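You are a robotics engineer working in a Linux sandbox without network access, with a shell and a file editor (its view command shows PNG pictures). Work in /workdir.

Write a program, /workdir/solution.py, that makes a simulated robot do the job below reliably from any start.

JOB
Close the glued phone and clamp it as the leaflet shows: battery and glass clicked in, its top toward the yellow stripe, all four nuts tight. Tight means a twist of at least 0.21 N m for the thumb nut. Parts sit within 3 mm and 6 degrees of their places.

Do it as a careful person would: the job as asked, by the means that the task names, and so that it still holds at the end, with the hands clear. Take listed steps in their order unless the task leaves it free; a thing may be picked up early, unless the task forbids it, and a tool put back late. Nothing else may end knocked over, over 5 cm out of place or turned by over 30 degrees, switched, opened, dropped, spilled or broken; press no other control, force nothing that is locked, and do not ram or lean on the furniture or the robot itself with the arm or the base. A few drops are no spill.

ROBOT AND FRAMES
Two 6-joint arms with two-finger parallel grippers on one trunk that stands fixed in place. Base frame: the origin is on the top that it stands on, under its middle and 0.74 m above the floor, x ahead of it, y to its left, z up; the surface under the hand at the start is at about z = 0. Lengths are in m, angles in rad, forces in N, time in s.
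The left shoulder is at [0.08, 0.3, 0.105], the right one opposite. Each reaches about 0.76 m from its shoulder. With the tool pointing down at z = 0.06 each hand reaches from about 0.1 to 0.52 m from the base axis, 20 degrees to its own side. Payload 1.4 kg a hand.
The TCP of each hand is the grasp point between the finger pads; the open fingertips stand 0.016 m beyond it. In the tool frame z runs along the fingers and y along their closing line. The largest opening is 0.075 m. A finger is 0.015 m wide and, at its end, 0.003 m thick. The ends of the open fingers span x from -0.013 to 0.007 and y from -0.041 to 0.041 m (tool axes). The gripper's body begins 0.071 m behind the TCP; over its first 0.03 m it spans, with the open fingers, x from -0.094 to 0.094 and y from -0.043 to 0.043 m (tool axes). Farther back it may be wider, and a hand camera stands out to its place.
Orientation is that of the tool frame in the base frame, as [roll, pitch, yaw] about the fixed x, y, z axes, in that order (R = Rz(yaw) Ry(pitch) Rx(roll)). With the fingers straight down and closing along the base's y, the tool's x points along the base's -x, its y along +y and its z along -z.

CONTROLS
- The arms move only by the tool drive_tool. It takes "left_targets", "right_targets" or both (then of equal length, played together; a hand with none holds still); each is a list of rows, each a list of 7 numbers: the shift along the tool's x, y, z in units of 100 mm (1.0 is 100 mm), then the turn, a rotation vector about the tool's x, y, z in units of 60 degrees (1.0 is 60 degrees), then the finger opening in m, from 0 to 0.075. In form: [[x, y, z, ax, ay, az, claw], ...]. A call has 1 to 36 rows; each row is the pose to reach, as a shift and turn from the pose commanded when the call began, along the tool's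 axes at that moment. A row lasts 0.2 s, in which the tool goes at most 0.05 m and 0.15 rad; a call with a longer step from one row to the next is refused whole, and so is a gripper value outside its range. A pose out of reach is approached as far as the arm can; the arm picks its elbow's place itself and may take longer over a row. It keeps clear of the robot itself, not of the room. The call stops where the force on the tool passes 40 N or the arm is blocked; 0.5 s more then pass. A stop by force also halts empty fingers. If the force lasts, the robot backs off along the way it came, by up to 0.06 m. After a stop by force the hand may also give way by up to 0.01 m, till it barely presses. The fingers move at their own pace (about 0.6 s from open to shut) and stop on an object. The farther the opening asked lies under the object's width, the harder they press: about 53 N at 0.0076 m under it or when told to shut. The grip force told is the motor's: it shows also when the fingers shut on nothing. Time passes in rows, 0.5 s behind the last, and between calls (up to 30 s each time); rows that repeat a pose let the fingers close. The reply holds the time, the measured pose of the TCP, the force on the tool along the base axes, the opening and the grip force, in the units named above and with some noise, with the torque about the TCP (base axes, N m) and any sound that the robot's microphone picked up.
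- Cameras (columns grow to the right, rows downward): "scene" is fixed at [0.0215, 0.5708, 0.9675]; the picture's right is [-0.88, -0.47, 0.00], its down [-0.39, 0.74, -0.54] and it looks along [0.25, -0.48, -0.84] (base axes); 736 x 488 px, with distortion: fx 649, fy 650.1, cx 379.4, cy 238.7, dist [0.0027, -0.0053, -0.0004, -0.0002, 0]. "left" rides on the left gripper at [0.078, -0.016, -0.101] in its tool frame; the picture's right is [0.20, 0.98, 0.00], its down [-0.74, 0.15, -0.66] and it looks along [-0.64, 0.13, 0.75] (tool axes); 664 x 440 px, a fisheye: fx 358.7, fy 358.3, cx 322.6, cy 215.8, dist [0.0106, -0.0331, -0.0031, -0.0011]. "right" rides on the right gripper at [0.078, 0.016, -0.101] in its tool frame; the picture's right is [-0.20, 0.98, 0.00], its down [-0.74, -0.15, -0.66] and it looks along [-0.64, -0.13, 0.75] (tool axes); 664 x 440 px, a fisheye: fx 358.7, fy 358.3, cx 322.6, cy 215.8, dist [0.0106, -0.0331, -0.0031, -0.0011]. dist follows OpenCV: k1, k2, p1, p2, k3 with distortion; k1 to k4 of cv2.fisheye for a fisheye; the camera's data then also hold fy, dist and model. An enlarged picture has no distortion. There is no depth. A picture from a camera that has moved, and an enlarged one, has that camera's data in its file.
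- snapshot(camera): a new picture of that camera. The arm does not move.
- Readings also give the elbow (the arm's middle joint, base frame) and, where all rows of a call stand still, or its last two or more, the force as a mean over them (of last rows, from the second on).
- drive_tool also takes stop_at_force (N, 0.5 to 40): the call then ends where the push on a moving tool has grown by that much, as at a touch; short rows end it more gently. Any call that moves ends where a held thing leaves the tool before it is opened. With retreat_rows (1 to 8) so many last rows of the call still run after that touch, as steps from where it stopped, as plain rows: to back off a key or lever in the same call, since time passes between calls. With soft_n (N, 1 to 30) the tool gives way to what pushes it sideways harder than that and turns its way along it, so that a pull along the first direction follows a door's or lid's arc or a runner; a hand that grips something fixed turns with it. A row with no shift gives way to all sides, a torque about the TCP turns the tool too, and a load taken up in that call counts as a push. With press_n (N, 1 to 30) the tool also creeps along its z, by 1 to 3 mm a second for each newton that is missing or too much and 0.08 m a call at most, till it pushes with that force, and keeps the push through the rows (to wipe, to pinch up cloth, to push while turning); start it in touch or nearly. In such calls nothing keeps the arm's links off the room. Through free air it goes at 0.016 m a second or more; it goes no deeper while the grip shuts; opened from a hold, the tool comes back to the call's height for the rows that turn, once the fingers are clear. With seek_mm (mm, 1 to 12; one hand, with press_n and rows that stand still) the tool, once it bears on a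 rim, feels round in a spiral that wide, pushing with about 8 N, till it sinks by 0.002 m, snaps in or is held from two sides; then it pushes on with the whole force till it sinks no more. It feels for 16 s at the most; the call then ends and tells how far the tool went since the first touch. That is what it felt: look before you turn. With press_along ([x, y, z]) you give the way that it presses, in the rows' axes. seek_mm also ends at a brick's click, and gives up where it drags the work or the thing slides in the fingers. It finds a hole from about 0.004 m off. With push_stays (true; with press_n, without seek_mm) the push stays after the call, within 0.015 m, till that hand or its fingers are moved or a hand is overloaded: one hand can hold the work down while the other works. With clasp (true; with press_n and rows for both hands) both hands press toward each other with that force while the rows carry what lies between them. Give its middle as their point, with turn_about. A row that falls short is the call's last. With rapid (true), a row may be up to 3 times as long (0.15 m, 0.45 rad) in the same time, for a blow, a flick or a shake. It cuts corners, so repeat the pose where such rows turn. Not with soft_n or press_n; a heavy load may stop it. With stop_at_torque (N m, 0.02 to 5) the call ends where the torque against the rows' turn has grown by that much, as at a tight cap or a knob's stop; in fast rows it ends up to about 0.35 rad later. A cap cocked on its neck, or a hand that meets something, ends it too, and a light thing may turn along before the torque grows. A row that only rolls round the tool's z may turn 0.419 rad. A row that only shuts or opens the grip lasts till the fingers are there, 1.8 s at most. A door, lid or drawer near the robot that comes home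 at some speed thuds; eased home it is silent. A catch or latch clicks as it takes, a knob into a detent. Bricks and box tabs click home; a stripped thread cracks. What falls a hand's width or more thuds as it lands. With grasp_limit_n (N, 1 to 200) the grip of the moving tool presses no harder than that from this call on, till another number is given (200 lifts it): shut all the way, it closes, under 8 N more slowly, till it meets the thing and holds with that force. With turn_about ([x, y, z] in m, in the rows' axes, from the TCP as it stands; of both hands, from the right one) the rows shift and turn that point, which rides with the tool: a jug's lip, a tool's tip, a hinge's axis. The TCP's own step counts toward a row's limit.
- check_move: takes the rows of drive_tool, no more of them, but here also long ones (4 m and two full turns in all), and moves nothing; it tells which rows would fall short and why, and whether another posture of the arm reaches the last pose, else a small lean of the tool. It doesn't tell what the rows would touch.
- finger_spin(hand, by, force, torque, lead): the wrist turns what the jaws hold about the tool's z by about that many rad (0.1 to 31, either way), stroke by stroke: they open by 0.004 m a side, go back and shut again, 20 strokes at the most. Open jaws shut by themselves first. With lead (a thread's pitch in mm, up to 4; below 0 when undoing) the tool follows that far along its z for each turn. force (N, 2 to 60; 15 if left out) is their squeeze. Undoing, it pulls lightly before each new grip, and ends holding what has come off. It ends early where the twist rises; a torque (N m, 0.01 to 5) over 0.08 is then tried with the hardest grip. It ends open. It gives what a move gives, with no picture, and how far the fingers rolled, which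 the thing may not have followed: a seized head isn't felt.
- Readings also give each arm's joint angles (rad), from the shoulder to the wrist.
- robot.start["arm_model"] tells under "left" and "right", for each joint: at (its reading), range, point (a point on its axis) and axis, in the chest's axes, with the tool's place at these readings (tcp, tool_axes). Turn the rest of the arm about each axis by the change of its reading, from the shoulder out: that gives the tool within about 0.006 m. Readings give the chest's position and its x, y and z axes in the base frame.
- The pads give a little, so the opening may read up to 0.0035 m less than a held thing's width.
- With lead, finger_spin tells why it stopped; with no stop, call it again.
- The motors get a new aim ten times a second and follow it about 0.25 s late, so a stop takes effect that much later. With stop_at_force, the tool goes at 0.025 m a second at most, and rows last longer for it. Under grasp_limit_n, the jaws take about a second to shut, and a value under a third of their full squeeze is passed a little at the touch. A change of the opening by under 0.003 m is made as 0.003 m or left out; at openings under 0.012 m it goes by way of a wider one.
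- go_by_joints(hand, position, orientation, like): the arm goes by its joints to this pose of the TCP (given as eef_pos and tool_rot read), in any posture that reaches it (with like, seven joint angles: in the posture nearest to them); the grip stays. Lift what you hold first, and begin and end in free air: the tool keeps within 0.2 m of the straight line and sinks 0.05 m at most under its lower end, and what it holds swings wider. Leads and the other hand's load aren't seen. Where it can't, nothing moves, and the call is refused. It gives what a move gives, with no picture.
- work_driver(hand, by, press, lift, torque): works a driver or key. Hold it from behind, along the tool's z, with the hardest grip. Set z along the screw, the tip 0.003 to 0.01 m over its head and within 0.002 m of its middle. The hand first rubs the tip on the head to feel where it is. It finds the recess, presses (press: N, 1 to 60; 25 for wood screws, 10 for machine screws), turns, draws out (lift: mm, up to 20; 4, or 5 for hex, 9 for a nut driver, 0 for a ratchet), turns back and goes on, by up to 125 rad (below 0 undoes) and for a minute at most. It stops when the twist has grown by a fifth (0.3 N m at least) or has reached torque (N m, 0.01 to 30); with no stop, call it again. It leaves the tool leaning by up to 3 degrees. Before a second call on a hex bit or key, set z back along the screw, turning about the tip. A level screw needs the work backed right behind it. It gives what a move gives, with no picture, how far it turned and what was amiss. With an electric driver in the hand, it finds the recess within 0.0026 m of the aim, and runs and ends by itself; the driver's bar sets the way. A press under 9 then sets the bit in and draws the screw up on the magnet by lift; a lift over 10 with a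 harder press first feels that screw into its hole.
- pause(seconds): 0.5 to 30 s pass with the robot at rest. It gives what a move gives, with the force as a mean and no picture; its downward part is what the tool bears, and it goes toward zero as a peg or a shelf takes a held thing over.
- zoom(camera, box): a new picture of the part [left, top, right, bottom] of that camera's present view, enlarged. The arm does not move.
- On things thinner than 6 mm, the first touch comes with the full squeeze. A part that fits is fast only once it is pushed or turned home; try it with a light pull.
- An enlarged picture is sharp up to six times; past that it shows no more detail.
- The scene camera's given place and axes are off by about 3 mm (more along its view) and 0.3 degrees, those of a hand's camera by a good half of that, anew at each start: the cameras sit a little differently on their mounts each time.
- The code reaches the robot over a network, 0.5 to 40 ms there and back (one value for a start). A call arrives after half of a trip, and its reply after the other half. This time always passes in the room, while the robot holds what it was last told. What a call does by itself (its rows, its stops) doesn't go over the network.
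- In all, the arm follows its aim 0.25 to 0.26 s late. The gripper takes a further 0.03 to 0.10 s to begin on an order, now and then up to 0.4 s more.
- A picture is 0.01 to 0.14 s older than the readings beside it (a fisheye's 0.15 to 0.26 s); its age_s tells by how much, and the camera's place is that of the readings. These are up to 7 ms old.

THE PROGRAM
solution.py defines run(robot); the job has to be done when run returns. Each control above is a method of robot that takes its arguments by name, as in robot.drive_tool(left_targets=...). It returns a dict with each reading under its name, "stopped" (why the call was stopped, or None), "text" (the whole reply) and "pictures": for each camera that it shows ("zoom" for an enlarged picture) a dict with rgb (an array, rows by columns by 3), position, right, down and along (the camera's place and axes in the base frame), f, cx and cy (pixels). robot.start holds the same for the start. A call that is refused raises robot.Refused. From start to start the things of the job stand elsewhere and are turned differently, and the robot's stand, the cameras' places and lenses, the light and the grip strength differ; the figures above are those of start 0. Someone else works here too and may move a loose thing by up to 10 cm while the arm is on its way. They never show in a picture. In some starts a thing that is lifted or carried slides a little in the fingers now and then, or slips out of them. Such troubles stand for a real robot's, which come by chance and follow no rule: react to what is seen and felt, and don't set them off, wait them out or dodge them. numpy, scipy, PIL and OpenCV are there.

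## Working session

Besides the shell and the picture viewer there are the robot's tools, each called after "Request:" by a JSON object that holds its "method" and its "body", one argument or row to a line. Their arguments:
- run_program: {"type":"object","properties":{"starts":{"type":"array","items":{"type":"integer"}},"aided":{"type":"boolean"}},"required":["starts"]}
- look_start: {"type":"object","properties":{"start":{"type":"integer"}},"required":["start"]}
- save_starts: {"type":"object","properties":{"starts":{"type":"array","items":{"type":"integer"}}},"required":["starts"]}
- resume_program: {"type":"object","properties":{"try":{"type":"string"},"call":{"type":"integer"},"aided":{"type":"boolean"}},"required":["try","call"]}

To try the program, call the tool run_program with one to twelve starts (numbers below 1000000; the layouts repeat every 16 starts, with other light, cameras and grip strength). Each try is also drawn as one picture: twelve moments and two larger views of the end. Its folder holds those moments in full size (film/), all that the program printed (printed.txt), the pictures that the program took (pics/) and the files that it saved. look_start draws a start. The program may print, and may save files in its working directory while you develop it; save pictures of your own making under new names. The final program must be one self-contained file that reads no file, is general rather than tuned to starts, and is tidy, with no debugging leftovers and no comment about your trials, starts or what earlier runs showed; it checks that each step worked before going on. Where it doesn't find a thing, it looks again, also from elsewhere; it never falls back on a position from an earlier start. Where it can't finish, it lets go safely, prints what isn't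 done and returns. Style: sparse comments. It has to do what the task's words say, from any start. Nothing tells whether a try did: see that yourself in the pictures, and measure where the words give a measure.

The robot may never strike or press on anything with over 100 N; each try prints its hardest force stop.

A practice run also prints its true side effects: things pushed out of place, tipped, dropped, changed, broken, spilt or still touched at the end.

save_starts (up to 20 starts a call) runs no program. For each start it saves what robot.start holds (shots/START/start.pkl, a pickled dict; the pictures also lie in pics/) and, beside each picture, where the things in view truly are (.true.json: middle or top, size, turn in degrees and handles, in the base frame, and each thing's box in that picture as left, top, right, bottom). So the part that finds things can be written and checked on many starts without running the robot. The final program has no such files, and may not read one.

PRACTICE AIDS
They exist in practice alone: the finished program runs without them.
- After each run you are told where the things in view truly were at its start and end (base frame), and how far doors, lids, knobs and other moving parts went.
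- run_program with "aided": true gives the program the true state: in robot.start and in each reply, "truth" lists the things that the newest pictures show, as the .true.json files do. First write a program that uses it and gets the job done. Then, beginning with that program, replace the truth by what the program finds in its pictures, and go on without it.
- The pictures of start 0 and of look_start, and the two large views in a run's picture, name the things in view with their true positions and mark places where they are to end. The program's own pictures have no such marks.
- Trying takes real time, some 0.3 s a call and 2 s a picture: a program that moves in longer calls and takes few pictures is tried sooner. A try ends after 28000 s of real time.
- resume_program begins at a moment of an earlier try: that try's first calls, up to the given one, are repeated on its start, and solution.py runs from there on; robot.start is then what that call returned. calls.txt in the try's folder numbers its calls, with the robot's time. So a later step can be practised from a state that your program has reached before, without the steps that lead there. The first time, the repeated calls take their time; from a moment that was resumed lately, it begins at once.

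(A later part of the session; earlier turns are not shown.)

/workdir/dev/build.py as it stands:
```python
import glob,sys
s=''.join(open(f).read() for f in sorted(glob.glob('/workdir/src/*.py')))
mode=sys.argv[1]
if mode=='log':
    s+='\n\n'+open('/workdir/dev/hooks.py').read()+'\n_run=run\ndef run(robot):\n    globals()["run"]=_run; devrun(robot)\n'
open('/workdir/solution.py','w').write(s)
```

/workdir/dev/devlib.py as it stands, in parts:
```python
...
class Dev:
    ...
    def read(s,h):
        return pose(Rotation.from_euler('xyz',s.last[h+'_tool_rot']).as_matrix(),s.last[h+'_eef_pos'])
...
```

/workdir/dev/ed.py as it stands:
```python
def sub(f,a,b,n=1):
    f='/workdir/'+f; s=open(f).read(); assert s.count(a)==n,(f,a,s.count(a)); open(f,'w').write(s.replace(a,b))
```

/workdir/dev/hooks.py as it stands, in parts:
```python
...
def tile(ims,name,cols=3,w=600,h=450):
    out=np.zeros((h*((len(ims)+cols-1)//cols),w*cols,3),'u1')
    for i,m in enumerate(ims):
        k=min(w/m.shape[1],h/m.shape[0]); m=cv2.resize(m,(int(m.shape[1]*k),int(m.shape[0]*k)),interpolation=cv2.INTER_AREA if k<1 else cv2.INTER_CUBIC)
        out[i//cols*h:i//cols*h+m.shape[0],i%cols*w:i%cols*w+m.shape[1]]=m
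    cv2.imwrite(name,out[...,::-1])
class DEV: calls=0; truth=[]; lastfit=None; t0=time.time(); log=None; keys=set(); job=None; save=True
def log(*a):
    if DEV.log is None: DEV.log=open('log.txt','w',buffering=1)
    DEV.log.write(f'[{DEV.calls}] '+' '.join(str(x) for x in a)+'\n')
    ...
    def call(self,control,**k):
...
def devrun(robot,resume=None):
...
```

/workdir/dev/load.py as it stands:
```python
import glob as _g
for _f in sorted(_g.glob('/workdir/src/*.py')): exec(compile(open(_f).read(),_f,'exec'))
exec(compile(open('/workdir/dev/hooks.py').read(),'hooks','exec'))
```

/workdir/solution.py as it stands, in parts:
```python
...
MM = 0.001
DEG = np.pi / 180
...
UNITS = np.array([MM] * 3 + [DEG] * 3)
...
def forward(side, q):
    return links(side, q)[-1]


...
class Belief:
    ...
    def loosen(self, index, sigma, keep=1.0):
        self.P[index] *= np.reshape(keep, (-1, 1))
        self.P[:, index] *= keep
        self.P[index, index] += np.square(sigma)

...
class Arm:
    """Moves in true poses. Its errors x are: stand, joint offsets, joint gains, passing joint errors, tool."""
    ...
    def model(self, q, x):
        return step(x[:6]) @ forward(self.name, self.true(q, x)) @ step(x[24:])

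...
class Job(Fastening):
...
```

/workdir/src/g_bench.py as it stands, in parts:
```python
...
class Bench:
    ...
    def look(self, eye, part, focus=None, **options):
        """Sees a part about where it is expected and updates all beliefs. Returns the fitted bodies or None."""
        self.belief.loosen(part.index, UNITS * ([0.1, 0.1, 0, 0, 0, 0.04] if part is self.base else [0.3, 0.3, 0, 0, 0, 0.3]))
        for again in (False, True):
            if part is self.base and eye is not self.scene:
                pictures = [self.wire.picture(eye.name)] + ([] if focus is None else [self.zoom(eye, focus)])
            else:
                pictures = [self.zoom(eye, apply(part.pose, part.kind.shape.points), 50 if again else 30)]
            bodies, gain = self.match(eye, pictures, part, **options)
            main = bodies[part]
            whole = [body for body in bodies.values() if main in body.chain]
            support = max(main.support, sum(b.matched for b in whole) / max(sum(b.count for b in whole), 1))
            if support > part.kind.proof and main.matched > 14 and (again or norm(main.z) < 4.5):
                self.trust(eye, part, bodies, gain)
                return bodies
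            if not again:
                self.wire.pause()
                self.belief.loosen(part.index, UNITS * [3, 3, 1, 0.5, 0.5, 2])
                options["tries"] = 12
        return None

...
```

View /tmp/a.png

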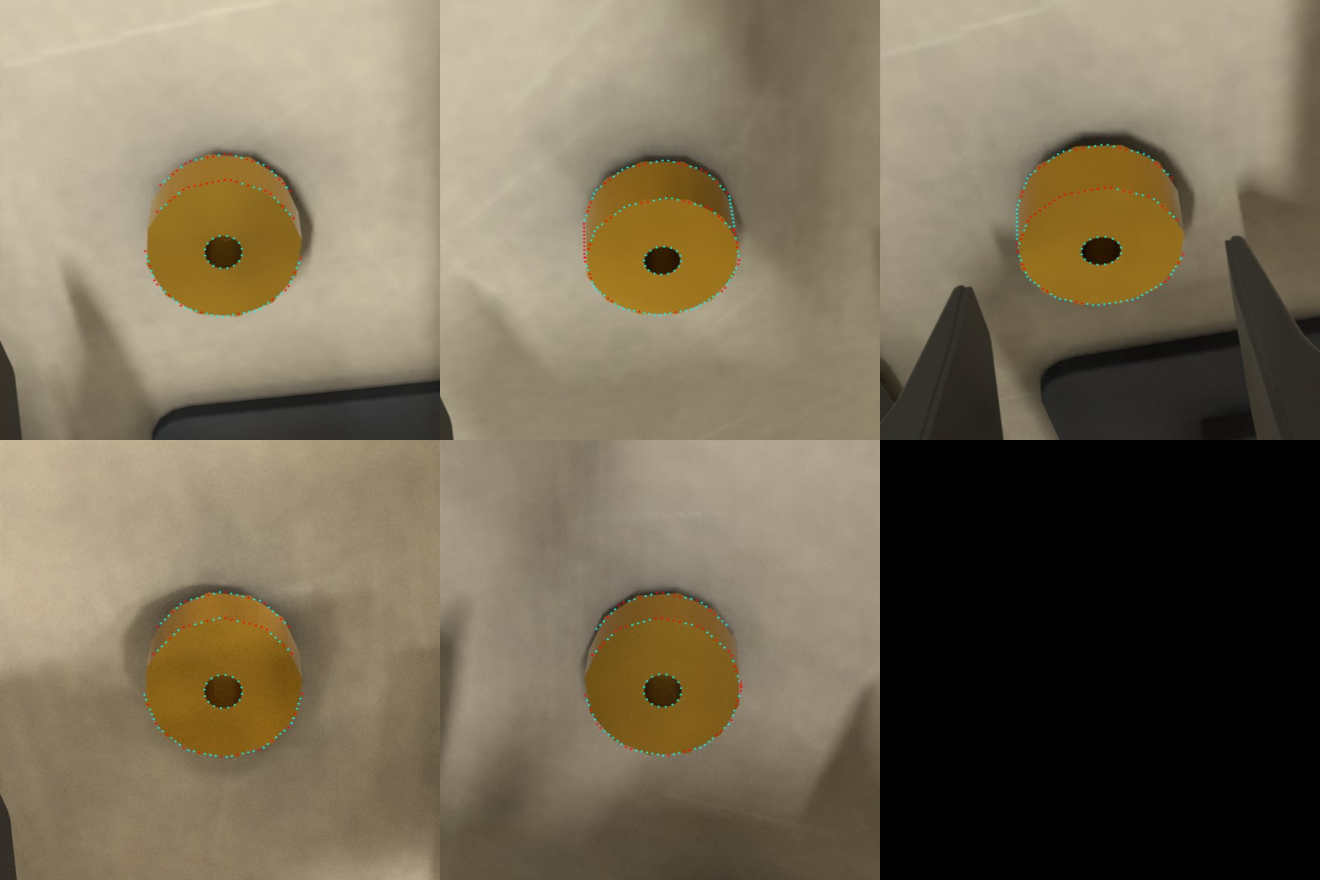

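```bash
cd /workdir; python3 - <<'E'
exec(open('dev/ed.py').read())
sub('src/g_bench.py','''        self.belief.loosen(part.index, UNITS * ([0.1, 0.1, 0, 0, 0, 0.04] if part is self.base else [0.3, 0.3, 0, 0, 0, 0.3]))
''','''        self.belief.loosen(part.index, np.array([1, 1, 0, 0, 0, 1 / part.kind.radius]) * (0.1 if part is self.base else 0.35) * MM)
''')
sub('src/g_bench.py','''UNITS * [3, 3, 1, 0.5, 0.5, 2])''','''UNITS * [3, 3, 1, 0.5, 0.5, 3 * MM / part.kind.radius / DEG])''')
s=open('dev/hooks.py').read()
s+='''
def inject(robot,chance=0.55,tighten=False):
    rng=np.random.default_rng(int(robot.start['pictures']['scene']['rgb'].sum())%100000); DEV.fuse=None; DEV.dropped=Counter()
    _take=Job.take
    def take(self,move):
        DEV.fuse=int(rng.integers(3,20)) if rng.random()<chance and DEV.dropped[move.part.kind]<sum(s.kind is move.part.kind for s in self.slots) else None
        _take(self,move)
    Job.take=take
    _order=Arm.order
    def order(self,control,rows,**k):
        if control=='drive_tool' and self.held and DEV.fuse is not None:
            if DEV.fuse<len(rows):
                n=DEV.fuse; DEV.fuse=None; DEV.dropped[self.held.kind]+=1
                rows=[(q,w if i<n-1 else min(self.opening+0.006,0.075)) for i,(q,w) in enumerate(rows[:n+2])]
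                _order(self,control,rows); self.command=forward(self.name,rows[-1][0])
                _order(self,control,[(rows[-1][0],0)]*3); r=self.wire.readings
                r=self.wire.call("go_by_joints", hand=self.name, position=r[self.name + "_eef_pos"],orientation=r[self.name + "_tool_rot"], like=r[self.name + "_joint angles"])
                log('DROP',self.held.kind.name,((self.model(rows[min(n,len(rows)-1)][0],self.x)@self.grip)[:3,3]*1000).round())
                return dict(r,stopped='injected drop')
            DEV.fuse-=len(rows)
        return _order(self,control,rows,**k)
    Arm.order=order
    if not tighten: Job.tighten=lambda self,slot: None
'''
open('dev/hooks.py','w').write(s)
s=open('dev/build.py').read()
s=s.replace("if mode=='log':","if mode in('log','drop'):").replace("""globals()["run"]=_run; devrun(robot)\\n'""","""globals()["run"]=_run; '+('inject(robot); ' if mode=='drop' else '')+'devrun(robot)\\n'""")
open('dev/build.py','w').write(s)
E
python3 dev/build.py drop; tail -4 solution.py; python3 -c "
exec(open('/workdir/solution.py').read())"
```

```text
_run=run
def run(robot):
    globals()["run"]=_run; inject(robot); devrun(robot)
```

Request:
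{"method": "run_program", "body": {
  "starts": [112,113,114,115,116,117,118,119,120,121,122,123],
  "aided": true
}}

```text
start 112: the program ran to its end; ended at 494 s after 482 calls; force stops 0; side effects: none; picture: runs/025_start112/film.png
truly, at the start (base frame, m): clamp base middle [0.376, 0.03, 0.03], turned -90.0 degrees; end cradle middle [0.496, 0.082, 0.011], turned 13.0 degrees; end cradle middle [0.222, 0.094, 0.011], turned -105.0 degrees; stop sleeve middle [0.36, 0.38, 0.014], turned 50.0 degrees; stop sleeve middle [0.472, 0.464, 0.014], turned 61.0 degrees; stop sleeve middle [0.255, -0.178, 0.014], turned -89.0 degrees; stop sleeve middle [0.178, -0.176, 0.014], turned 157.0 degrees; clamp bar middle [0.601, 0.401, 0.005], turned -67.0 degrees; clamp bar middle [0.368, -0.428, 0.005], turned -69.0 degrees; glued phone middle [0.408, 0.26, 0.016], turned -88.0 degrees; pressure pad middle [0.516, -0.329, 0.013], turned -178.0 degrees; thumb nut middle [0.201, 0.297, 0.008], turned 78.0 degrees; thumb nut middle [0.152, -0.008, 0.008], turned 117.0 degrees; thumb nut middle [0.484, -0.071, 0.008], turned -132.0 degrees; thumb nut middle [0.259, -0.104, 0.008], turned -29.0 degrees; slim battery pack middle [0.396, -0.199, 0.014], turned -92.0 degrees
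truly, at the end (base frame, m): clamp base middle [0.376, 0.03, 0.03], turned -90.0 degrees; end cradle middle [0.375, 0.081, 0.027], turned 90.0 degrees; end cradle middle [0.375, -0.021, 0.027], turned -90.0 degrees; stop sleeve middle [0.36, 0.38, 0.014], turned 50.0 degrees; stop sleeve middle [0.472, 0.464, 0.014], turned 61.0 degrees; stop sleeve middle [0.255, -0.178, 0.014], turned -89.0 degrees; stop sleeve middle [0.178, -0.176, 0.014], turned 157.0 degrees; clamp bar middle [0.601, 0.401, 0.005], turned -67.0 degrees; clamp bar middle [0.368, -0.428, 0.005], turned -69.0 degrees; glued phone middle [0.376, 0.03, 0.028], turned -90.0 degrees; pressure pad middle [0.516, -0.329, 0.013], turned -178.0 degrees; thumb nut middle [0.201, 0.297, 0.008], turned 78.0 degrees; thumb nut middle [0.152, -0.008, 0.008], turned 117.0 degrees; thumb nut middle [0.484, -0.071, 0.008], turned -132.0 degrees; thumb nut middle [0.259, -0.104, 0.008], turned -29.0 degrees; slim battery pack middle [0.376, 0.028, 0.028], turned -89.0 degrees

start 113: the program ran to its end; ended at 633 s after 656 calls; force stops 0; side effects: none; picture: runs/025_start113/film.png
truly, at the start (base frame, m): clamp base middle [0.39, -0.139, 0.03], turned 9.0 degrees; end cradle middle [0.183, 0.253, 0.011], turned -154.0 degrees; end cradle middle [0.175, -0.378, 0.011], turned -64.0 degrees; stop sleeve middle [0.126, -0.134, 0.014], turned 135.0 degrees; stop sleeve middle [0.315, 0.357, 0.014], turned -106.0 degrees; stop sleeve middle [0.21, -0.219, 0.014], turned 19.0 degrees; stop sleeve middle [0.223, -0.49, 0.014], turned 20.0 degrees; clamp bar middle [0.429, 0.275, 0.005], turned -119.0 degrees; clamp bar middle [0.293, -0.438, 0.005], turned 22.0 degrees; glued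 phone middle [0.308, 0.063, 0.016], turned -79.0 degrees; pressure pad middle [0.495, -0.511, 0.013], turned -146.0 degrees; thumb nut middle [0.195, -0.139, 0.008], turned 101.0 degrees; thumb nut middle [0.181, 0.057, 0.008], turned -110.0 degrees; thumb nut middle [0.274, -0.292, 0.008], turned -163.0 degrees; thumb nut middle [0.146, -0.208, 0.008], turned 109.0 degrees; slim battery pack middle [0.403, -0.354, 0.014], turned -90.0 degrees
truly, at the end (base frame, m): clamp base middle [0.39, -0.139, 0.03], turned 9.0 degrees; end cradle middle [0.34, -0.148, 0.027], turned -171.0 degrees; end cradle middle [0.441, -0.131, 0.027], turned 9.0 degrees; stop sleeve middle [0.126, -0.134, 0.014], turned 135.0 degrees; stop sleeve middle [0.315, 0.357, 0.014], turned -106.0 degrees; stop sleeve middle [0.21, -0.219, 0.014], turned 19.0 degrees; stop sleeve middle [0.223, -0.49, 0.014], turned 20.0 degrees; clamp bar middle [0.429, 0.275, 0.005], turned -119.0 degrees; clamp bar middle [0.293, -0.438, 0.005], turned 22.0 degrees; glued phone middle [0.391, -0.14, 0.028], turned 10.0 degrees; pressure pad middle [0.495, -0.511, 0.013], turned -146.0 degrees; thumb nut middle [0.195, -0.139, 0.008], turned 101.0 degrees; thumb nut middle [0.181, 0.057, 0.008], turned -110.0 degrees; thumb nut middle [0.274, -0.292, 0.008], turned -163.0 degrees; thumb nut middle [0.146, -0.208, 0.008], turned 109.0 degrees; slim battery pack middle [0.401, -0.217, 0.014], turned -147.0 degrees

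start 114: the program ran to its end; ended at 1122 s after 1220 calls; force stops 0; side effects: none; picture: runs/025_start114/film.png
truly, at the start (base frame, m): clamp base middle [0.438, -0.102, 0.03], turned 163.0 degrees; end cradle middle [0.234, 0.033, 0.011], turned -168.0 degrees; end cradle middle [0.154, -0.151, 0.011], turned -80.0 degrees; stop sleeve middle [0.374, 0.026, 0.014], turned 99.0 degrees; stop sleeve middle [0.61, 0.271, 0.014], turned -105.0 degrees; stop sleeve middle [0.127, -0.396, 0.014], turned -4.0 degrees; stop sleeve middle [0.162, -0.056, 0.014], turned 27.0 degrees; clamp bar middle [0.48, 0.381, 0.005], turned 37.0 degrees; clamp bar middle [0.32, -0.416, 0.005], turned -90.0 degrees; glued phone middle [0.39, 0.155, 0.016], turned -89.0 degrees; pressure pad middle [0.435, -0.486, 0.013], turned 34.0 degrees; thumb nut middle [0.279, -0.192, 0.008], turned -52.0 degrees; thumb nut middle [0.264, 0.212, 0.008], turned 122.0 degrees; thumb nut middle [0.174, -0.309, 0.008], turned -55.0 degrees; thumb nut middle [0.172, -0.507, 0.008], turned 18.0 degrees; slim battery pack middle [0.378, -0.303, 0.014], turned -89.0 degrees
truly, at the end (base frame, m): clamp base middle [0.438, -0.102, 0.03], turned 163.0 degrees; end cradle middle [0.389, -0.087, 0.027], turned 163.0 degrees; end cradle middle [0.487, -0.117, 0.027], turned -17.0 degrees; stop sleeve middle [0.462, -0.167, 0.03], turned 109.0 degrees; stop sleeve middle [0.505, 0.044, 0.009], turned 153.0 degrees; stop sleeve middle [0.346, -0.28, 0.014], turned 93.0 degrees; stop sleeve middle [0.381, -0.143, 0.03], turned -55.0 degrees; clamp bar middle [0.48, 0.381, 0.005], turned 37.0 degrees; clamp bar middle [0.32, -0.416, 0.005], turned -90.0 degrees; glued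 phone middle [0.437, -0.102, 0.028], turned 163.0 degrees; pressure pad middle [0.438, -0.103, 0.047], turned -17.0 degrees; thumb nut middle [0.279, -0.192, 0.008], turned -52.0 degrees; thumb nut middle [0.264, 0.212, 0.008], turned 122.0 degrees; thumb nut middle [0.174, -0.309, 0.008], turned -55.0 degrees; thumb nut middle [0.172, -0.507, 0.008], turned 18.0 degrees; front glass middle [0.437, -0.102, 0.032], turned 163.0 degrees

start 115: the program ran to its end; ended at 1274 s after 1286 calls; force stops 0; side effects: none; picture: runs/025_start115/film.png
truly, at the start (base frame, m): clamp base middle [0.409, 0.011, 0.03], turned 7.0 degrees; end cradle middle [0.203, 0.437, 0.011], turned -5.0 degrees; end cradle middle [0.253, 0.177, 0.011], turned 122.0 degrees; stop sleeve middle [0.365, 0.43, 0.014], turned 147.0 degrees; stop sleeve middle [0.456, 0.427, 0.014], turned -115.0 degrees; stop sleeve middle [0.292, -0.407, 0.014], turned 81.0 degrees; stop sleeve middle [0.226, -0.308, 0.014], turned 48.0 degrees; clamp bar middle [0.297, 0.558, 0.005], turned 155.0 degrees; clamp bar middle [0.167, -0.179, 0.005], turned -41.0 degrees; glued phone middle [0.384, 0.262, 0.016], turned -92.0 degrees; pressure pad middle [0.429, -0.412, 0.013], turned -113.0 degrees; thumb nut middle [0.264, -0.081, 0.008], turned -87.0 degrees; thumb nut middle [0.433, 0.127, 0.008], turned 129.0 degrees; thumb nut middle [0.201, 0.099, 0.008], turned 176.0 degrees; thumb nut middle [0.279, -0.331, 0.008], turned 35.0 degrees; slim battery pack middle [0.4, -0.234, 0.014], turned -81.0 degrees
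truly, at the end (base frame, m): clamp base middle [0.409, 0.011, 0.03], turned 6.0 degrees; end cradle middle [0.46, 0.016, 0.027], turned 6.0 degrees; end cradle middle [0.359, 0.006, 0.027], turned -174.0 degrees; stop sleeve middle [0.445, 0.071, 0.03], turned -33.0 degrees; stop sleeve middle [0.373, -0.049, 0.03], turned 11.0 degrees; stop sleeve middle [0.456, -0.039, 0.03], turned 9.0 degrees; clamp bar middle [0.368, 0.007, 0.049], turned 6.0 degrees; clamp bar middle [0.45, 0.016, 0.049], turned 6.0 degrees; glued phone middle [0.409, 0.011, 0.028], turned 6.0 degrees; pressure pad middle [0.41, 0.01, 0.047], turned -174.0 degrees; thumb nut middle [0.257, -0.069, 0.013], turned -148.0 degrees; thumb nut middle [0.362, 0.061, 0.067], turned -76.0 degrees; thumb nut middle [0.374, -0.048, 0.067], turned 83.0 degrees; thumb nut middle [0.457, -0.039, 0.067], turned -51.0 degrees; front glass middle [0.409, 0.011, 0.032], turned 6.0 degrees; glass board middle [0.432, 0.261, 0.006], turned -92.0 degrees

start 116: the program ran to its end; ended at 574 s after 553 calls; force stops 0; side effects: none; picture: runs/025_start116/film.png
truly, at the start (base frame, m): clamp base middle [0.406, -0.15, 0.03], turned -94.0 degrees; end cradle middle [0.203, -0.044, 0.011], turned 24.0 degrees; end cradle middle [0.232, -0.455, 0.011], turned 168.0 degrees; stop sleeve middle [0.219, -0.227, 0.014], turned 126.0 degrees; stop sleeve middle [0.24, 0.038, 0.014], turned -170.0 degrees; stop sleeve middle [0.227, -0.352, 0.014], turned -114.0 degrees; stop sleeve middle [0.551, -0.519, 0.014], turned 136.0 degrees; clamp bar middle [0.364, 0.292, 0.005], turned 54.0 degrees; clamp bar middle [0.094, -0.487, 0.005], turned -152.0 degrees; glued phone middle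 [0.412, 0.065, 0.016], turned -92.0 degrees; pressure pad middle [0.345, -0.495, 0.016], turned -69.0 degrees; thumb nut middle [0.264, -0.174, 0.008], turned 160.0 degrees; thumb nut middle [0.316, 0.008, 0.008], turned 1.0 degrees; thumb nut middle [0.429, -0.632, 0.008], turned -148.0 degrees; thumb nut middle [0.292, -0.252, 0.008], turned -99.0 degrees; slim battery pack middle [0.368, -0.373, 0.014], turned -88.0 degrees
truly, at the end (base frame, m): clamp base middle [0.406, -0.15, 0.03], turned -94.0 degrees; end cradle middle [0.411, -0.099, 0.027], turned 85.0 degrees; end cradle middle [0.402, -0.201, 0.027], turned -94.0 degrees; stop sleeve middle [0.219, -0.227, 0.014], turned 126.0 degrees; stop sleeve middle [0.168, 0.066, 0.014], turned -168.0 degrees; stop sleeve middle [0.227, -0.352, 0.014], turned -114.0 degrees; stop sleeve middle [0.551, -0.519, 0.014], turned 136.0 degrees; clamp bar middle [0.364, 0.292, 0.005], turned 54.0 degrees; clamp bar middle [0.094, -0.487, 0.005], turned -152.0 degrees; glued phone middle [0.406, -0.15, 0.028], turned -95.0 degrees; pressure pad middle [0.345, -0.495, 0.016], turned -69.0 degrees; thumb nut middle [0.264, -0.174, 0.008], turned 160.0 degrees; thumb nut middle [0.316, 0.008, 0.008], turned 1.0 degrees; thumb nut middle [0.429, -0.632, 0.008], turned -148.0 degrees; thumb nut middle [0.292, -0.252, 0.008], turned -99.0 degrees; slim battery pack middle [0.406, -0.152, 0.028], turned 86.0 degrees

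start 117: the program ran to its end; ended at 516 s after 490 calls; force stops 0; side effects: none; picture: runs/025_start117/film.png
truly, at the start (base frame, m): clamp base middle [0.326, -0.245, 0.03], turned -94.0 degrees; end cradle middle [0.123, 0.056, 0.011], turned -177.0 degrees; end cradle middle [0.165, -0.532, 0.011], turned 106.0 degrees; stop sleeve middle [0.301, 0.152, 0.014], turned -137.0 degrees; stop sleeve middle [0.223, 0.103, 0.014], turned -65.0 degrees; stop sleeve middle [0.21, -0.201, 0.014], turned 106.0 degrees; stop sleeve middle [0.261, -0.641, 0.014], turned -180.0 degrees; clamp bar middle [0.104, -0.128, 0.005], turned -141.0 degrees; clamp bar middle [0.513, -0.624, 0.005], turned 73.0 degrees; glued phone middle [0.302, 0.0, 0.016], turned -92.0 degrees; pressure pad middle [0.423, -0.546, 0.023], turned -76.0 degrees; thumb nut middle [0.454, -0.217, 0.008], turned -175.0 degrees; thumb nut middle [0.311, 0.229, 0.008], turned 79.0 degrees; thumb nut middle [0.2, -0.324, 0.008], turned 42.0 degrees; thumb nut middle [0.35, -0.717, 0.008], turned -9.0 degrees; slim battery pack middle [0.342, -0.481, 0.014], turned -82.0 degrees
truly, at the end (base frame, m): clamp base middle [0.326, -0.245, 0.03], turned -94.0 degrees; end cradle middle [0.323, -0.296, 0.027], turned -94.0 degrees; end cradle middle [0.33, -0.194, 0.027], turned 86.0 degrees; stop sleeve middle [0.301, 0.152, 0.014], turned -137.0 degrees; stop sleeve middle [0.223, 0.103, 0.014], turned -65.0 degrees; stop sleeve middle [0.21, -0.201, 0.014], turned 106.0 degrees; stop sleeve middle [0.261, -0.641, 0.014], turned -180.0 degrees; clamp bar middle [0.104, -0.128, 0.005], turned -141.0 degrees; clamp bar middle [0.513, -0.623, 0.005], turned 73.0 degrees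; glued phone middle [0.327, -0.246, 0.028], turned -94.0 degrees; pressure pad middle [0.423, -0.546, 0.023], turned -76.0 degrees; thumb nut middle [0.454, -0.217, 0.008], turned -175.0 degrees; thumb nut middle [0.311, 0.229, 0.008], turned 79.0 degrees; thumb nut middle [0.2, -0.324, 0.008], turned 42.0 degrees; thumb nut middle [0.35, -0.717, 0.008], turned -9.0 degrees; slim battery pack middle [0.327, -0.248, 0.028], turned 86.0 degrees

start 118: the program ran to its end; ended at 500 s after 470 calls; force stops 0; side effects: none; picture: runs/025_start118/film.png
truly, at the start (base frame, m): clamp base middle [0.376, 0.052, 0.03], turned -166.0 degrees; end cradle middle [0.14, -0.018, 0.011], turned -85.0 degrees; end cradle middle [0.26, -0.117, 0.011], turned -11.0 degrees; stop sleeve middle [0.159, 0.056, 0.014], turned -67.0 degrees; stop sleeve middle [0.295, 0.217, 0.014], turned 81.0 degrees; stop sleeve middle [0.181, -0.192, 0.014], turned 25.0 degrees; stop sleeve middle [0.487, -0.363, 0.014], turned 108.0 degrees; clamp bar middle [0.288, 0.458, 0.005], turned -131.0 degrees; clamp bar middle [0.356, -0.318, 0.005], turned -93.0 degrees; glued phone middle [0.413, 0.265, 0.016], turned -90.0 degrees; pressure pad middle [0.339, -0.319, 0.023], turned -135.0 degrees; thumb nut middle [0.439, 0.447, 0.008], turned 47.0 degrees; thumb nut middle [0.196, 0.226, 0.008], turned -89.0 degrees; thumb nut middle [0.532, -0.018, 0.008], turned -86.0 degrees; thumb nut middle [0.256, -0.246, 0.008], turned -135.0 degrees; slim battery pack middle [0.403, -0.17, 0.014], turned -93.0 degrees
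truly, at the end (base frame, m): clamp base middle [0.376, 0.051, 0.03], turned -167.0 degrees; end cradle middle [0.327, 0.039, 0.027], turned -166.0 degrees; end cradle middle [0.426, 0.063, 0.027], turned 13.0 degrees; stop sleeve middle [0.159, 0.056, 0.014], turned -67.0 degrees; stop sleeve middle [0.295, 0.217, 0.014], turned 81.0 degrees; stop sleeve middle [0.181, -0.192, 0.014], turned 25.0 degrees; stop sleeve middle [0.487, -0.363, 0.014], turned 108.0 degrees; clamp bar middle [0.288, 0.458, 0.005], turned -131.0 degrees; clamp bar middle [0.356, -0.318, 0.005], turned -93.0 degrees; glued phone middle [0.377, 0.051, 0.028], turned -166.0 degrees; pressure pad middle [0.339, -0.319, 0.023], turned -135.0 degrees; thumb nut middle [0.439, 0.447, 0.008], turned 47.0 degrees; thumb nut middle [0.196, 0.226, 0.008], turned -89.0 degrees; thumb nut middle [0.532, -0.018, 0.008], turned -86.0 degrees; thumb nut middle [0.256, -0.246, 0.008], turned -135.0 degrees; slim battery pack middle [0.375, 0.05, 0.028], turned -166.0 degrees

start 119: the program ran to its end; ended at 996 s after 987 calls; force stops 0; side effects: none; picture: runs/025_start119/film.png
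truly, at the start (base frame, m): clamp base middle [0.429, -0.043, 0.03], turned 19.0 degrees; end cradle middle [0.194, -0.111, 0.011], turned 108.0 degrees; end cradle middle [0.25, -0.269, 0.011], turned -14.0 degrees; stop sleeve middle [0.258, -0.006, 0.014], turned -180.0 degrees; stop sleeve middle [0.149, 0.233, 0.014], turned 139.0 degrees; stop sleeve middle [0.178, -0.426, 0.014], turned 50.0 degrees; stop sleeve middle [0.182, -0.198, 0.014], turned 171.0 degrees; clamp bar middle [0.385, 0.402, 0.005], turned -168.0 degrees; clamp bar middle [0.432, -0.55, 0.005], turned -119.0 degrees; glued phone middle [0.413, 0.165, 0.016], turned -90.0 degrees; pressure pad middle [0.46, -0.241, 0.023], turned -75.0 degrees; thumb nut middle [0.559, 0.319, 0.008], turned -142.0 degrees; thumb nut middle [0.274, 0.234, 0.008], turned -67.0 degrees; thumb nut middle [0.162, -0.289, 0.008], turned 127.0 degrees; thumb nut middle [0.28, -0.387, 0.008], turned -97.0 degrees; slim battery pack middle [0.38, -0.305, 0.014], turned -91.0 degrees
truly, at the end (base frame, m): clamp base middle [0.429, -0.043, 0.03], turned 19.0 degrees; end cradle middle [0.381, -0.06, 0.027], turned -161.0 degrees; end cradle middle [0.478, -0.027, 0.027], turned 19.0 degrees; stop sleeve middle [0.487, -0.081, 0.03], turned 94.0 degrees; stop sleeve middle [0.45, 0.023, 0.03], turned -108.0 degrees; stop sleeve middle [0.371, -0.005, 0.03], turned -155.0 degrees; stop sleeve middle [0.407, -0.109, 0.03], turned 99.0 degrees; clamp bar middle [0.468, -0.029, 0.049], turned 19.0 degrees; clamp bar middle [0.389, -0.056, 0.049], turned 20.0 degrees; glued phone middle [0.43, -0.043, 0.028], turned 19.0 degrees; pressure pad middle [0.428, -0.043, 0.046], turned -161.0 degrees; thumb nut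 middle [0.451, 0.023, 0.067], turned 124.0 degrees; thumb nut middle [0.371, -0.005, 0.067], turned 154.0 degrees; thumb nut middle [0.487, -0.081, 0.067], turned 111.0 degrees; thumb nut middle [0.407, -0.109, 0.067], turned -121.0 degrees; front glass middle [0.43, -0.043, 0.032], turned 19.0 degrees

start 120: the program ran to its end; ended at 2476 s after 2556 calls; force stops 0; side effects: none; picture: runs/025_start120/film.png
truly, at the start (base frame, m): clamp base middle [0.205, -0.069, 0.03], turned -159.0 degrees; end cradle middle [0.231, 0.159, 0.011], turned 90.0 degrees; end cradle middle [0.198, -0.332, 0.011], turned -123.0 degrees; stop sleeve middle [0.275, 0.347, 0.014], turned 179.0 degrees; stop sleeve middle [0.231, 0.091, 0.014], turned -67.0 degrees; stop sleeve middle [0.323, -0.476, 0.014], turned -124.0 degrees; stop sleeve middle [0.205, -0.202, 0.014], turned -96.0 degrees; clamp bar middle [0.411, 0.372, 0.005], turned 28.0 degrees; clamp bar middle [0.213, -0.454, 0.005], turned 56.0 degrees; glued phone middle [0.415, 0.172, 0.016], turned -90.0 degrees; pressure pad middle [0.501, -0.02, 0.013], turned -90.0 degrees; thumb nut middle [0.354, 0.024, 0.008], turned 29.0 degrees; thumb nut middle [0.368, -0.094, 0.008], turned -24.0 degrees; thumb nut middle [0.428, -0.045, 0.008], turned 172.0 degrees; thumb nut middle [0.473, -0.502, 0.008], turned 125.0 degrees; slim battery pack middle [0.379, -0.307, 0.014], turned -93.0 degrees
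truly, at the end (base frame, m): clamp base middle [0.205, -0.069, 0.03], turned -159.0 degrees; end cradle middle [0.158, -0.087, 0.027], turned -159.0 degrees; end cradle middle [0.253, -0.051, 0.027], turned 21.0 degrees; stop sleeve middle [0.146, -0.032, 0.03], turned 109.0 degrees; stop sleeve middle [0.209, 0.096, 0.009], turned -111.0 degrees; stop sleeve middle [0.185, -0.136, 0.03], turned 159.0 degrees; stop sleeve middle [0.264, -0.105, 0.03], turned -165.0 degrees; clamp bar middle [0.411, 0.372, 0.005], turned 28.0 degrees; clamp bar middle [0.213, -0.454, 0.005], turned 56.0 degrees; pressure pad middle [0.205, -0.07, 0.047], turned -159.0 degrees; thumb nut middle [0.354, 0.024, 0.008], turned 29.0 degrees; thumb nut middle [0.368, -0.094, 0.008], turned -24.0 degrees; thumb nut middle [0.428, -0.045, 0.008], turned 172.0 degrees; thumb nut middle [0.473, -0.502, 0.008], turned 125.0 degrees; front glass middle [0.206, -0.068, 0.032], turned -159.0 degrees; glass board middle [0.462, 0.172, 0.006], turned -90.0 degrees

start 121: the program ran to its end; ended at 834 s after 811 calls; force stops 0; side effects: none; picture: runs/025_start121/film.png
truly, at the start (base frame, m): clamp base middle [0.418, -0.183, 0.03], turned 5.0 degrees; end cradle middle [0.151, 0.064, 0.011], turned -72.0 degrees; end cradle middle [0.228, -0.306, 0.011], turned -72.0 degrees; stop sleeve middle [0.281, 0.096, 0.014], turned 56.0 degrees; stop sleeve middle [0.224, 0.241, 0.014], turned -157.0 degrees; stop sleeve middle [0.172, -0.056, 0.014], turned 25.0 degrees; stop sleeve middle [0.25, -0.229, 0.014], turned -143.0 degrees; clamp bar middle [0.443, 0.239, 0.005], turned -130.0 degrees; clamp bar middle [0.379, -0.634, 0.005], turned -91.0 degrees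; glued phone middle [0.379, 0.003, 0.016], turned -76.0 degrees; pressure pad middle [0.251, -0.431, 0.013], turned -34.0 degrees; thumb nut middle [0.242, -0.133, 0.008], turned 94.0 degrees; thumb nut middle [0.1, 0.13, 0.008], turned -18.0 degrees; thumb nut middle [0.096, -0.453, 0.008], turned 165.0 degrees; thumb nut middle [0.167, -0.529, 0.008], turned 105.0 degrees; slim battery pack middle [0.385, -0.43, 0.014], turned -98.0 degrees
truly, at the end (base frame, m): clamp base middle [0.418, -0.183, 0.03], turned 5.0 degrees; end cradle middle [0.367, -0.188, 0.027], turned -175.0 degrees; end cradle middle [0.469, -0.179, 0.027], turned 5.0 degrees; stop sleeve middle [0.381, -0.242, 0.03], turned -89.0 degrees; stop sleeve middle [0.221, 0.218, 0.009], turned 175.0 degrees; stop sleeve middle [0.464, -0.235, 0.03], turned -77.0 degrees; stop sleeve middle [0.372, -0.132, 0.03], turned -79.0 degrees; clamp bar middle [0.443, 0.239, 0.005], turned -130.0 degrees; clamp bar middle [0.379, -0.634, 0.005], turned -91.0 degrees; glued phone middle [0.417, -0.183, 0.028], turned 5.0 degrees; pressure pad middle [0.419, -0.183, 0.047], turned 5.0 degrees; thumb nut middle [0.242, -0.133, 0.008], turned 94.0 degrees; thumb nut middle [0.1, 0.13, 0.008], turned -18.0 degrees; thumb nut middle [0.096, -0.453, 0.008], turned 165.0 degrees; thumb nut middle [0.167, -0.529, 0.008], turned 105.0 degrees; front glass middle [0.417, -0.183, 0.032], turned 5.0 degrees

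start 122: the program ran to its end; ended at 559 s after 494 calls; force stops 0; side effects: none; picture: runs/025_start122/film.png
truly, at the start (base frame, m): clamp base middle [0.358, 0.023, 0.03], turned -86.0 degrees; end cradle middle [0.25, 0.166, 0.011], turned 98.0 degrees; end cradle middle [0.515, 0.003, 0.011], turned 117.0 degrees; stop sleeve middle [0.13, 0.24, 0.014], turned 1.0 degrees; stop sleeve middle [0.464, 0.098, 0.014], turned 176.0 degrees; stop sleeve middle [0.242, 0.081, 0.014], turned -3.0 degrees; stop sleeve middle [0.221, -0.236, 0.014], turned -89.0 degrees; clamp bar middle [0.427, 0.502, 0.005], turned 80.0 degrees; clamp bar middle [0.354, -0.447, 0.005], turned 39.0 degrees; glued phone middle [0.392, 0.267, 0.016], turned -87.0 degrees; pressure pad middle [0.291, -0.395, 0.02], turned -91.0 degrees; thumb nut middle [0.196, 0.317, 0.008], turned -133.0 degrees; thumb nut middle [0.262, 0.29, 0.008], turned -102.0 degrees; thumb nut middle [0.233, 0.023, 0.008], turned -12.0 degrees; thumb nut middle [0.167, -0.03, 0.008], turned -160.0 degrees; slim battery pack middle [0.393, -0.191, 0.014], turned -98.0 degrees
truly, at the end (base frame, m): clamp base middle [0.358, 0.023, 0.03], turned -86.0 degrees; end cradle middle [0.352, 0.009, 0.027], turned 118.0 degrees; end cradle middle [0.354, 0.074, 0.027], turned 94.0 degrees; stop sleeve middle [0.13, 0.24, 0.014], turned 1.0 degrees; stop sleeve middle [0.464, 0.098, 0.014], turned 176.0 degrees; stop sleeve middle [0.242, 0.081, 0.014], turned -3.0 degrees; stop sleeve middle [0.221, -0.236, 0.014], turned -89.0 degrees; clamp bar middle [0.427, 0.502, 0.005], turned 80.0 degrees; clamp bar middle [0.354, -0.447, 0.005], turned 39.0 degrees; glued phone middle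 [0.392, 0.267, 0.016], turned -87.0 degrees; pressure pad middle [0.291, -0.395, 0.02], turned -91.0 degrees; thumb nut middle [0.196, 0.317, 0.008], turned -133.0 degrees; thumb nut middle [0.262, 0.29, 0.008], turned -102.0 degrees; thumb nut middle [0.233, 0.023, 0.008], turned -12.0 degrees; slim battery pack middle [0.393, -0.191, 0.014], turned -98.0 degrees; front glass middle [0.488, 0.272, 0.014], turned -87.0 degrees

start 123: the program ran to its end; ended at 461 s after 465 calls; force stops 0; side effects: none; picture: runs/025_start123/film.png
truly, at the start (base frame, m): clamp base middle [0.388, -0.176, 0.03], turned -56.0 degrees; end cradle middle [0.171, -0.098, 0.011], turned 112.0 degrees; end cradle middle [0.185, -0.541, 0.011], turned -90.0 degrees; stop sleeve middle [0.237, -0.034, 0.014], turned 164.0 degrees; stop sleeve middle [0.383, 0.262, 0.014], turned -64.0 degrees; stop sleeve middle [0.284, -0.498, 0.014], turned -101.0 degrees; stop sleeve middle [0.268, -0.343, 0.014], turned -89.0 degrees; clamp bar middle [0.281, 0.246, 0.005], turned 180.0 degrees; clamp bar middle [0.132, -0.413, 0.005], turned 167.0 degrees; glued phone middle [0.398, 0.043, 0.016], turned -88.0 degrees; pressure pad middle [0.49, -0.519, 0.02], turned -90.0 degrees; thumb nut middle [0.543, 0.192, 0.008], turned -56.0 degrees; thumb nut middle [0.211, 0.118, 0.008], turned -85.0 degrees; thumb nut middle [0.188, -0.19, 0.008], turned -63.0 degrees; thumb nut middle [0.203, -0.36, 0.008], turned 136.0 degrees; slim battery pack middle [0.377, -0.432, 0.014], turned -84.0 degrees
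truly, at the end (base frame, m): clamp base middle [0.388, -0.176, 0.03], turned -56.0 degrees; end cradle middle [0.358, -0.135, 0.027], turned 125.0 degrees; end cradle middle [0.416, -0.219, 0.027], turned -56.0 degrees; stop sleeve middle [0.237, -0.034, 0.014], turned 164.0 degrees; stop sleeve middle [0.383, 0.262, 0.014], turned -64.0 degrees; stop sleeve middle [0.284, -0.498, 0.014], turned -101.0 degrees; stop sleeve middle [0.268, -0.343, 0.014], turned -89.0 degrees; clamp bar middle [0.281, 0.246, 0.005], turned 180.0 degrees; clamp bar middle [0.132, -0.413, 0.005], turned 167.0 degrees; glued phone middle [0.387, -0.176, 0.028], turned -55.0 degrees; pressure pad middle [0.49, -0.519, 0.02], turned -90.0 degrees; thumb nut middle [0.543, 0.192, 0.008], turned -56.0 degrees; thumb nut middle [0.211, 0.118, 0.008], turned -85.0 degrees; thumb nut middle [0.188, -0.19, 0.008], turned -63.0 degrees; thumb nut middle [0.203, -0.36, 0.008], turned 136.0 degrees; slim battery pack middle [0.388, -0.177, 0.028], turned -55.0 degrees
```

```bash
cd /workdir; for d in runs/025_*; do echo "== $d"; grep -E "DROP|Stopped|The phone|CRASH" $d/log.txt | sed 's/Not done.*//; s/ *\[ */[/g; s/\. */ /g' | tr '\n' ';' | sed 's/DROP //g' | cut -c1-600; echo; done
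```

```text
== runs/025_start112
[122] cradle[228 87 23 ];[390] glass[429 72 74 ];[480] Stopped: can't get at the glass ;

== runs/025_start113
[150] cradle[299 18 97 ];[207] cradle[177 -305 30 ];[280] phone[293 66 58 ];[377] battery[384 -148 74 ];[654] Stopped: can't get at the battery ;

== runs/025_start114
[117] cradle[239 32 48 ];[326] glass[489 162 52 ];[546] sleeve[473 23 70 ];[569] sleeve[140 -396 47 ];[590] sleeve[405 -226 65 ];[613] sleeve[377 -278 35 ];[1218] Stopped: the sleeve isn't where it was ;

== runs/025_start115
[146] cradle[195 439 49 ];[479] pad[460 -209 83 ];[799] nut[279 -61 72 ];[818] nut[279 -328 22 ];[1284] Stopped: the nut isn't where it was ;

== runs/025_start116
[148] cradle[210 -39 31 ];[168] cradle[350 -365 65 ];[291] phone[432 15 81 ];[471] glass[235 124 24 ];[549] Stopped: can't get at the glass ;

== runs/025_start117
[147] cradle[149 50 84 ];[172] cradle[143 51 104 ];[287] battery[378 -315 78 ];[375] glass[395 -176 77 ];[486] Stopped: can't get at the glass ;

== runs/025_start118
[315] battery[379 36 73 ];[468] Stopped: can't get at the battery ;

== runs/025_start119
[143] cradle[265 -169 44 ];[229] phone[420 56 93 ];[707] bar[384 407 23 ];[732] bar[469 223 68 ];[917] nut[178 -199 19 ];[941] nut[215 -173 79 ];[985] The phone is closed and clamped ;

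== runs/025_start120
[244] cradle[162 181 21 ];[330] phone[379 97 74 ];[447] glass[393 26 78 ];[519] pad[361 -71 97 ];[611] sleeve[227 7 74 ];[2554] Stopped: the sleeve isn't where it was ;

== runs/025_start121
[115] cradle[340 -92 89 ];[175] cradle[230 -308 77 ];[333] glass[259 -19 23 ];[486] sleeve[176 -54 23 ];[554] sleeve[270 220 65 ];[811] Stopped: can't find the sleeve ;

== runs/025_start122
[192] cradle[245 166 22 ];[308] cradle[335 15 83 ];[494] Stopped: can't find the cradle ;

== runs/025_start123
[116] cradle[330 -120 87 ];[221] phone[398 43 71 ];[275] battery[402 -360 76 ];[381] glass[239 42 53 ];[463] Stopped: can't get at the glass ;
```

```bash
cd /workdir; python3 - <<'E'
exec(open('/workdir/dev/load.py').read())
import glob
ims=[]
for s,kind in [(112,'glass'),(116,'glass'),(117,'glass'),(123,'glass'),(113,'battery'),(118,'battery'),(114,'sleeve'),(120,'sleeve'),(115,'nut')]:
    fs=sorted(glob.glob(f'/workdir/runs/025_start{s}/dbg/*{kind}.jpg')); f=fs[-1]; print(f)
    ims.append(cv2.imread(f)[...,::-1])
tile(ims,'/tmp/a.png',3,500,340)
E
for s in 112 116 117 123 113 118; do echo "-- $s"; grep -E "confirm (glass|battery)|FORGET (glass|battery)" runs/025_start$s/log.txt | tail -3 | cut -c1-100; done
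```

```text
/workdir/runs/025_start112/dbg/0478_glass.jpg
/workdir/runs/025_start116/dbg/0547_glass.jpg
/workdir/runs/025_start117/dbg/0484_glass.jpg
/workdir/runs/025_start123/dbg/0461_glass.jpg
/workdir/runs/025_start113/dbg/0652_battery.jpg
/workdir/runs/025_start118/dbg/0466_battery.jpg
/workdir/runs/025_start114/dbg/1214_sleeve.jpg
/workdir/runs/025_start120/dbg/2549_sleeve.jpg
/workdir/runs/025_start115/dbg/1280_nut.jpg
-- 112
[473] FORGET glass@[472. 107.  10.]/-80/17
[479]  = confirm glass@[472. 106.  10.]/-80/17 | left  glass
[479] FORGET glass@[472. 106.  10.]/-80/17
-- 116
[542] FORGET glass@[240. 123.  -0.]/179/1
[548]  = confirm glass@[239. 122.   0.]/180/1 | right  glass
[548] FORGET glass@[239. 122.   0.]/180/1
-- 117
[479] FORGET glass@[ 439. -131.   10.]/-66/17
[485]  = confirm glass@[ 438. -131.   10.]/-66/17 | right  glass
[485] FORGET glass@[ 438. -131.   10.]/-66/17
-- 123
[456] FORGET glass@[283.  27.  -0.]/-163/0
[462]  = confirm glass@[283.  26.  -0.]/-163/0 | left  glass
[462] FORGET glass@[283.  26.  -0.]/-163/0
-- 113
[647] FORGET battery@[ 392. -217.   13.]/35/22
[653]  = confirm battery@[ 392. -217.   13.]/35/22 | right  battery
[653] FORGET battery@[ 392. -217.   13.]/35/22
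-- 118
[461] FORGET battery@[377.  51.  25.]/15/1
[467]  = confirm battery@[378.  51.  24.]/15/1 | left  battery
[467] FORGET battery@[378.  51.  24.]/15/1
```

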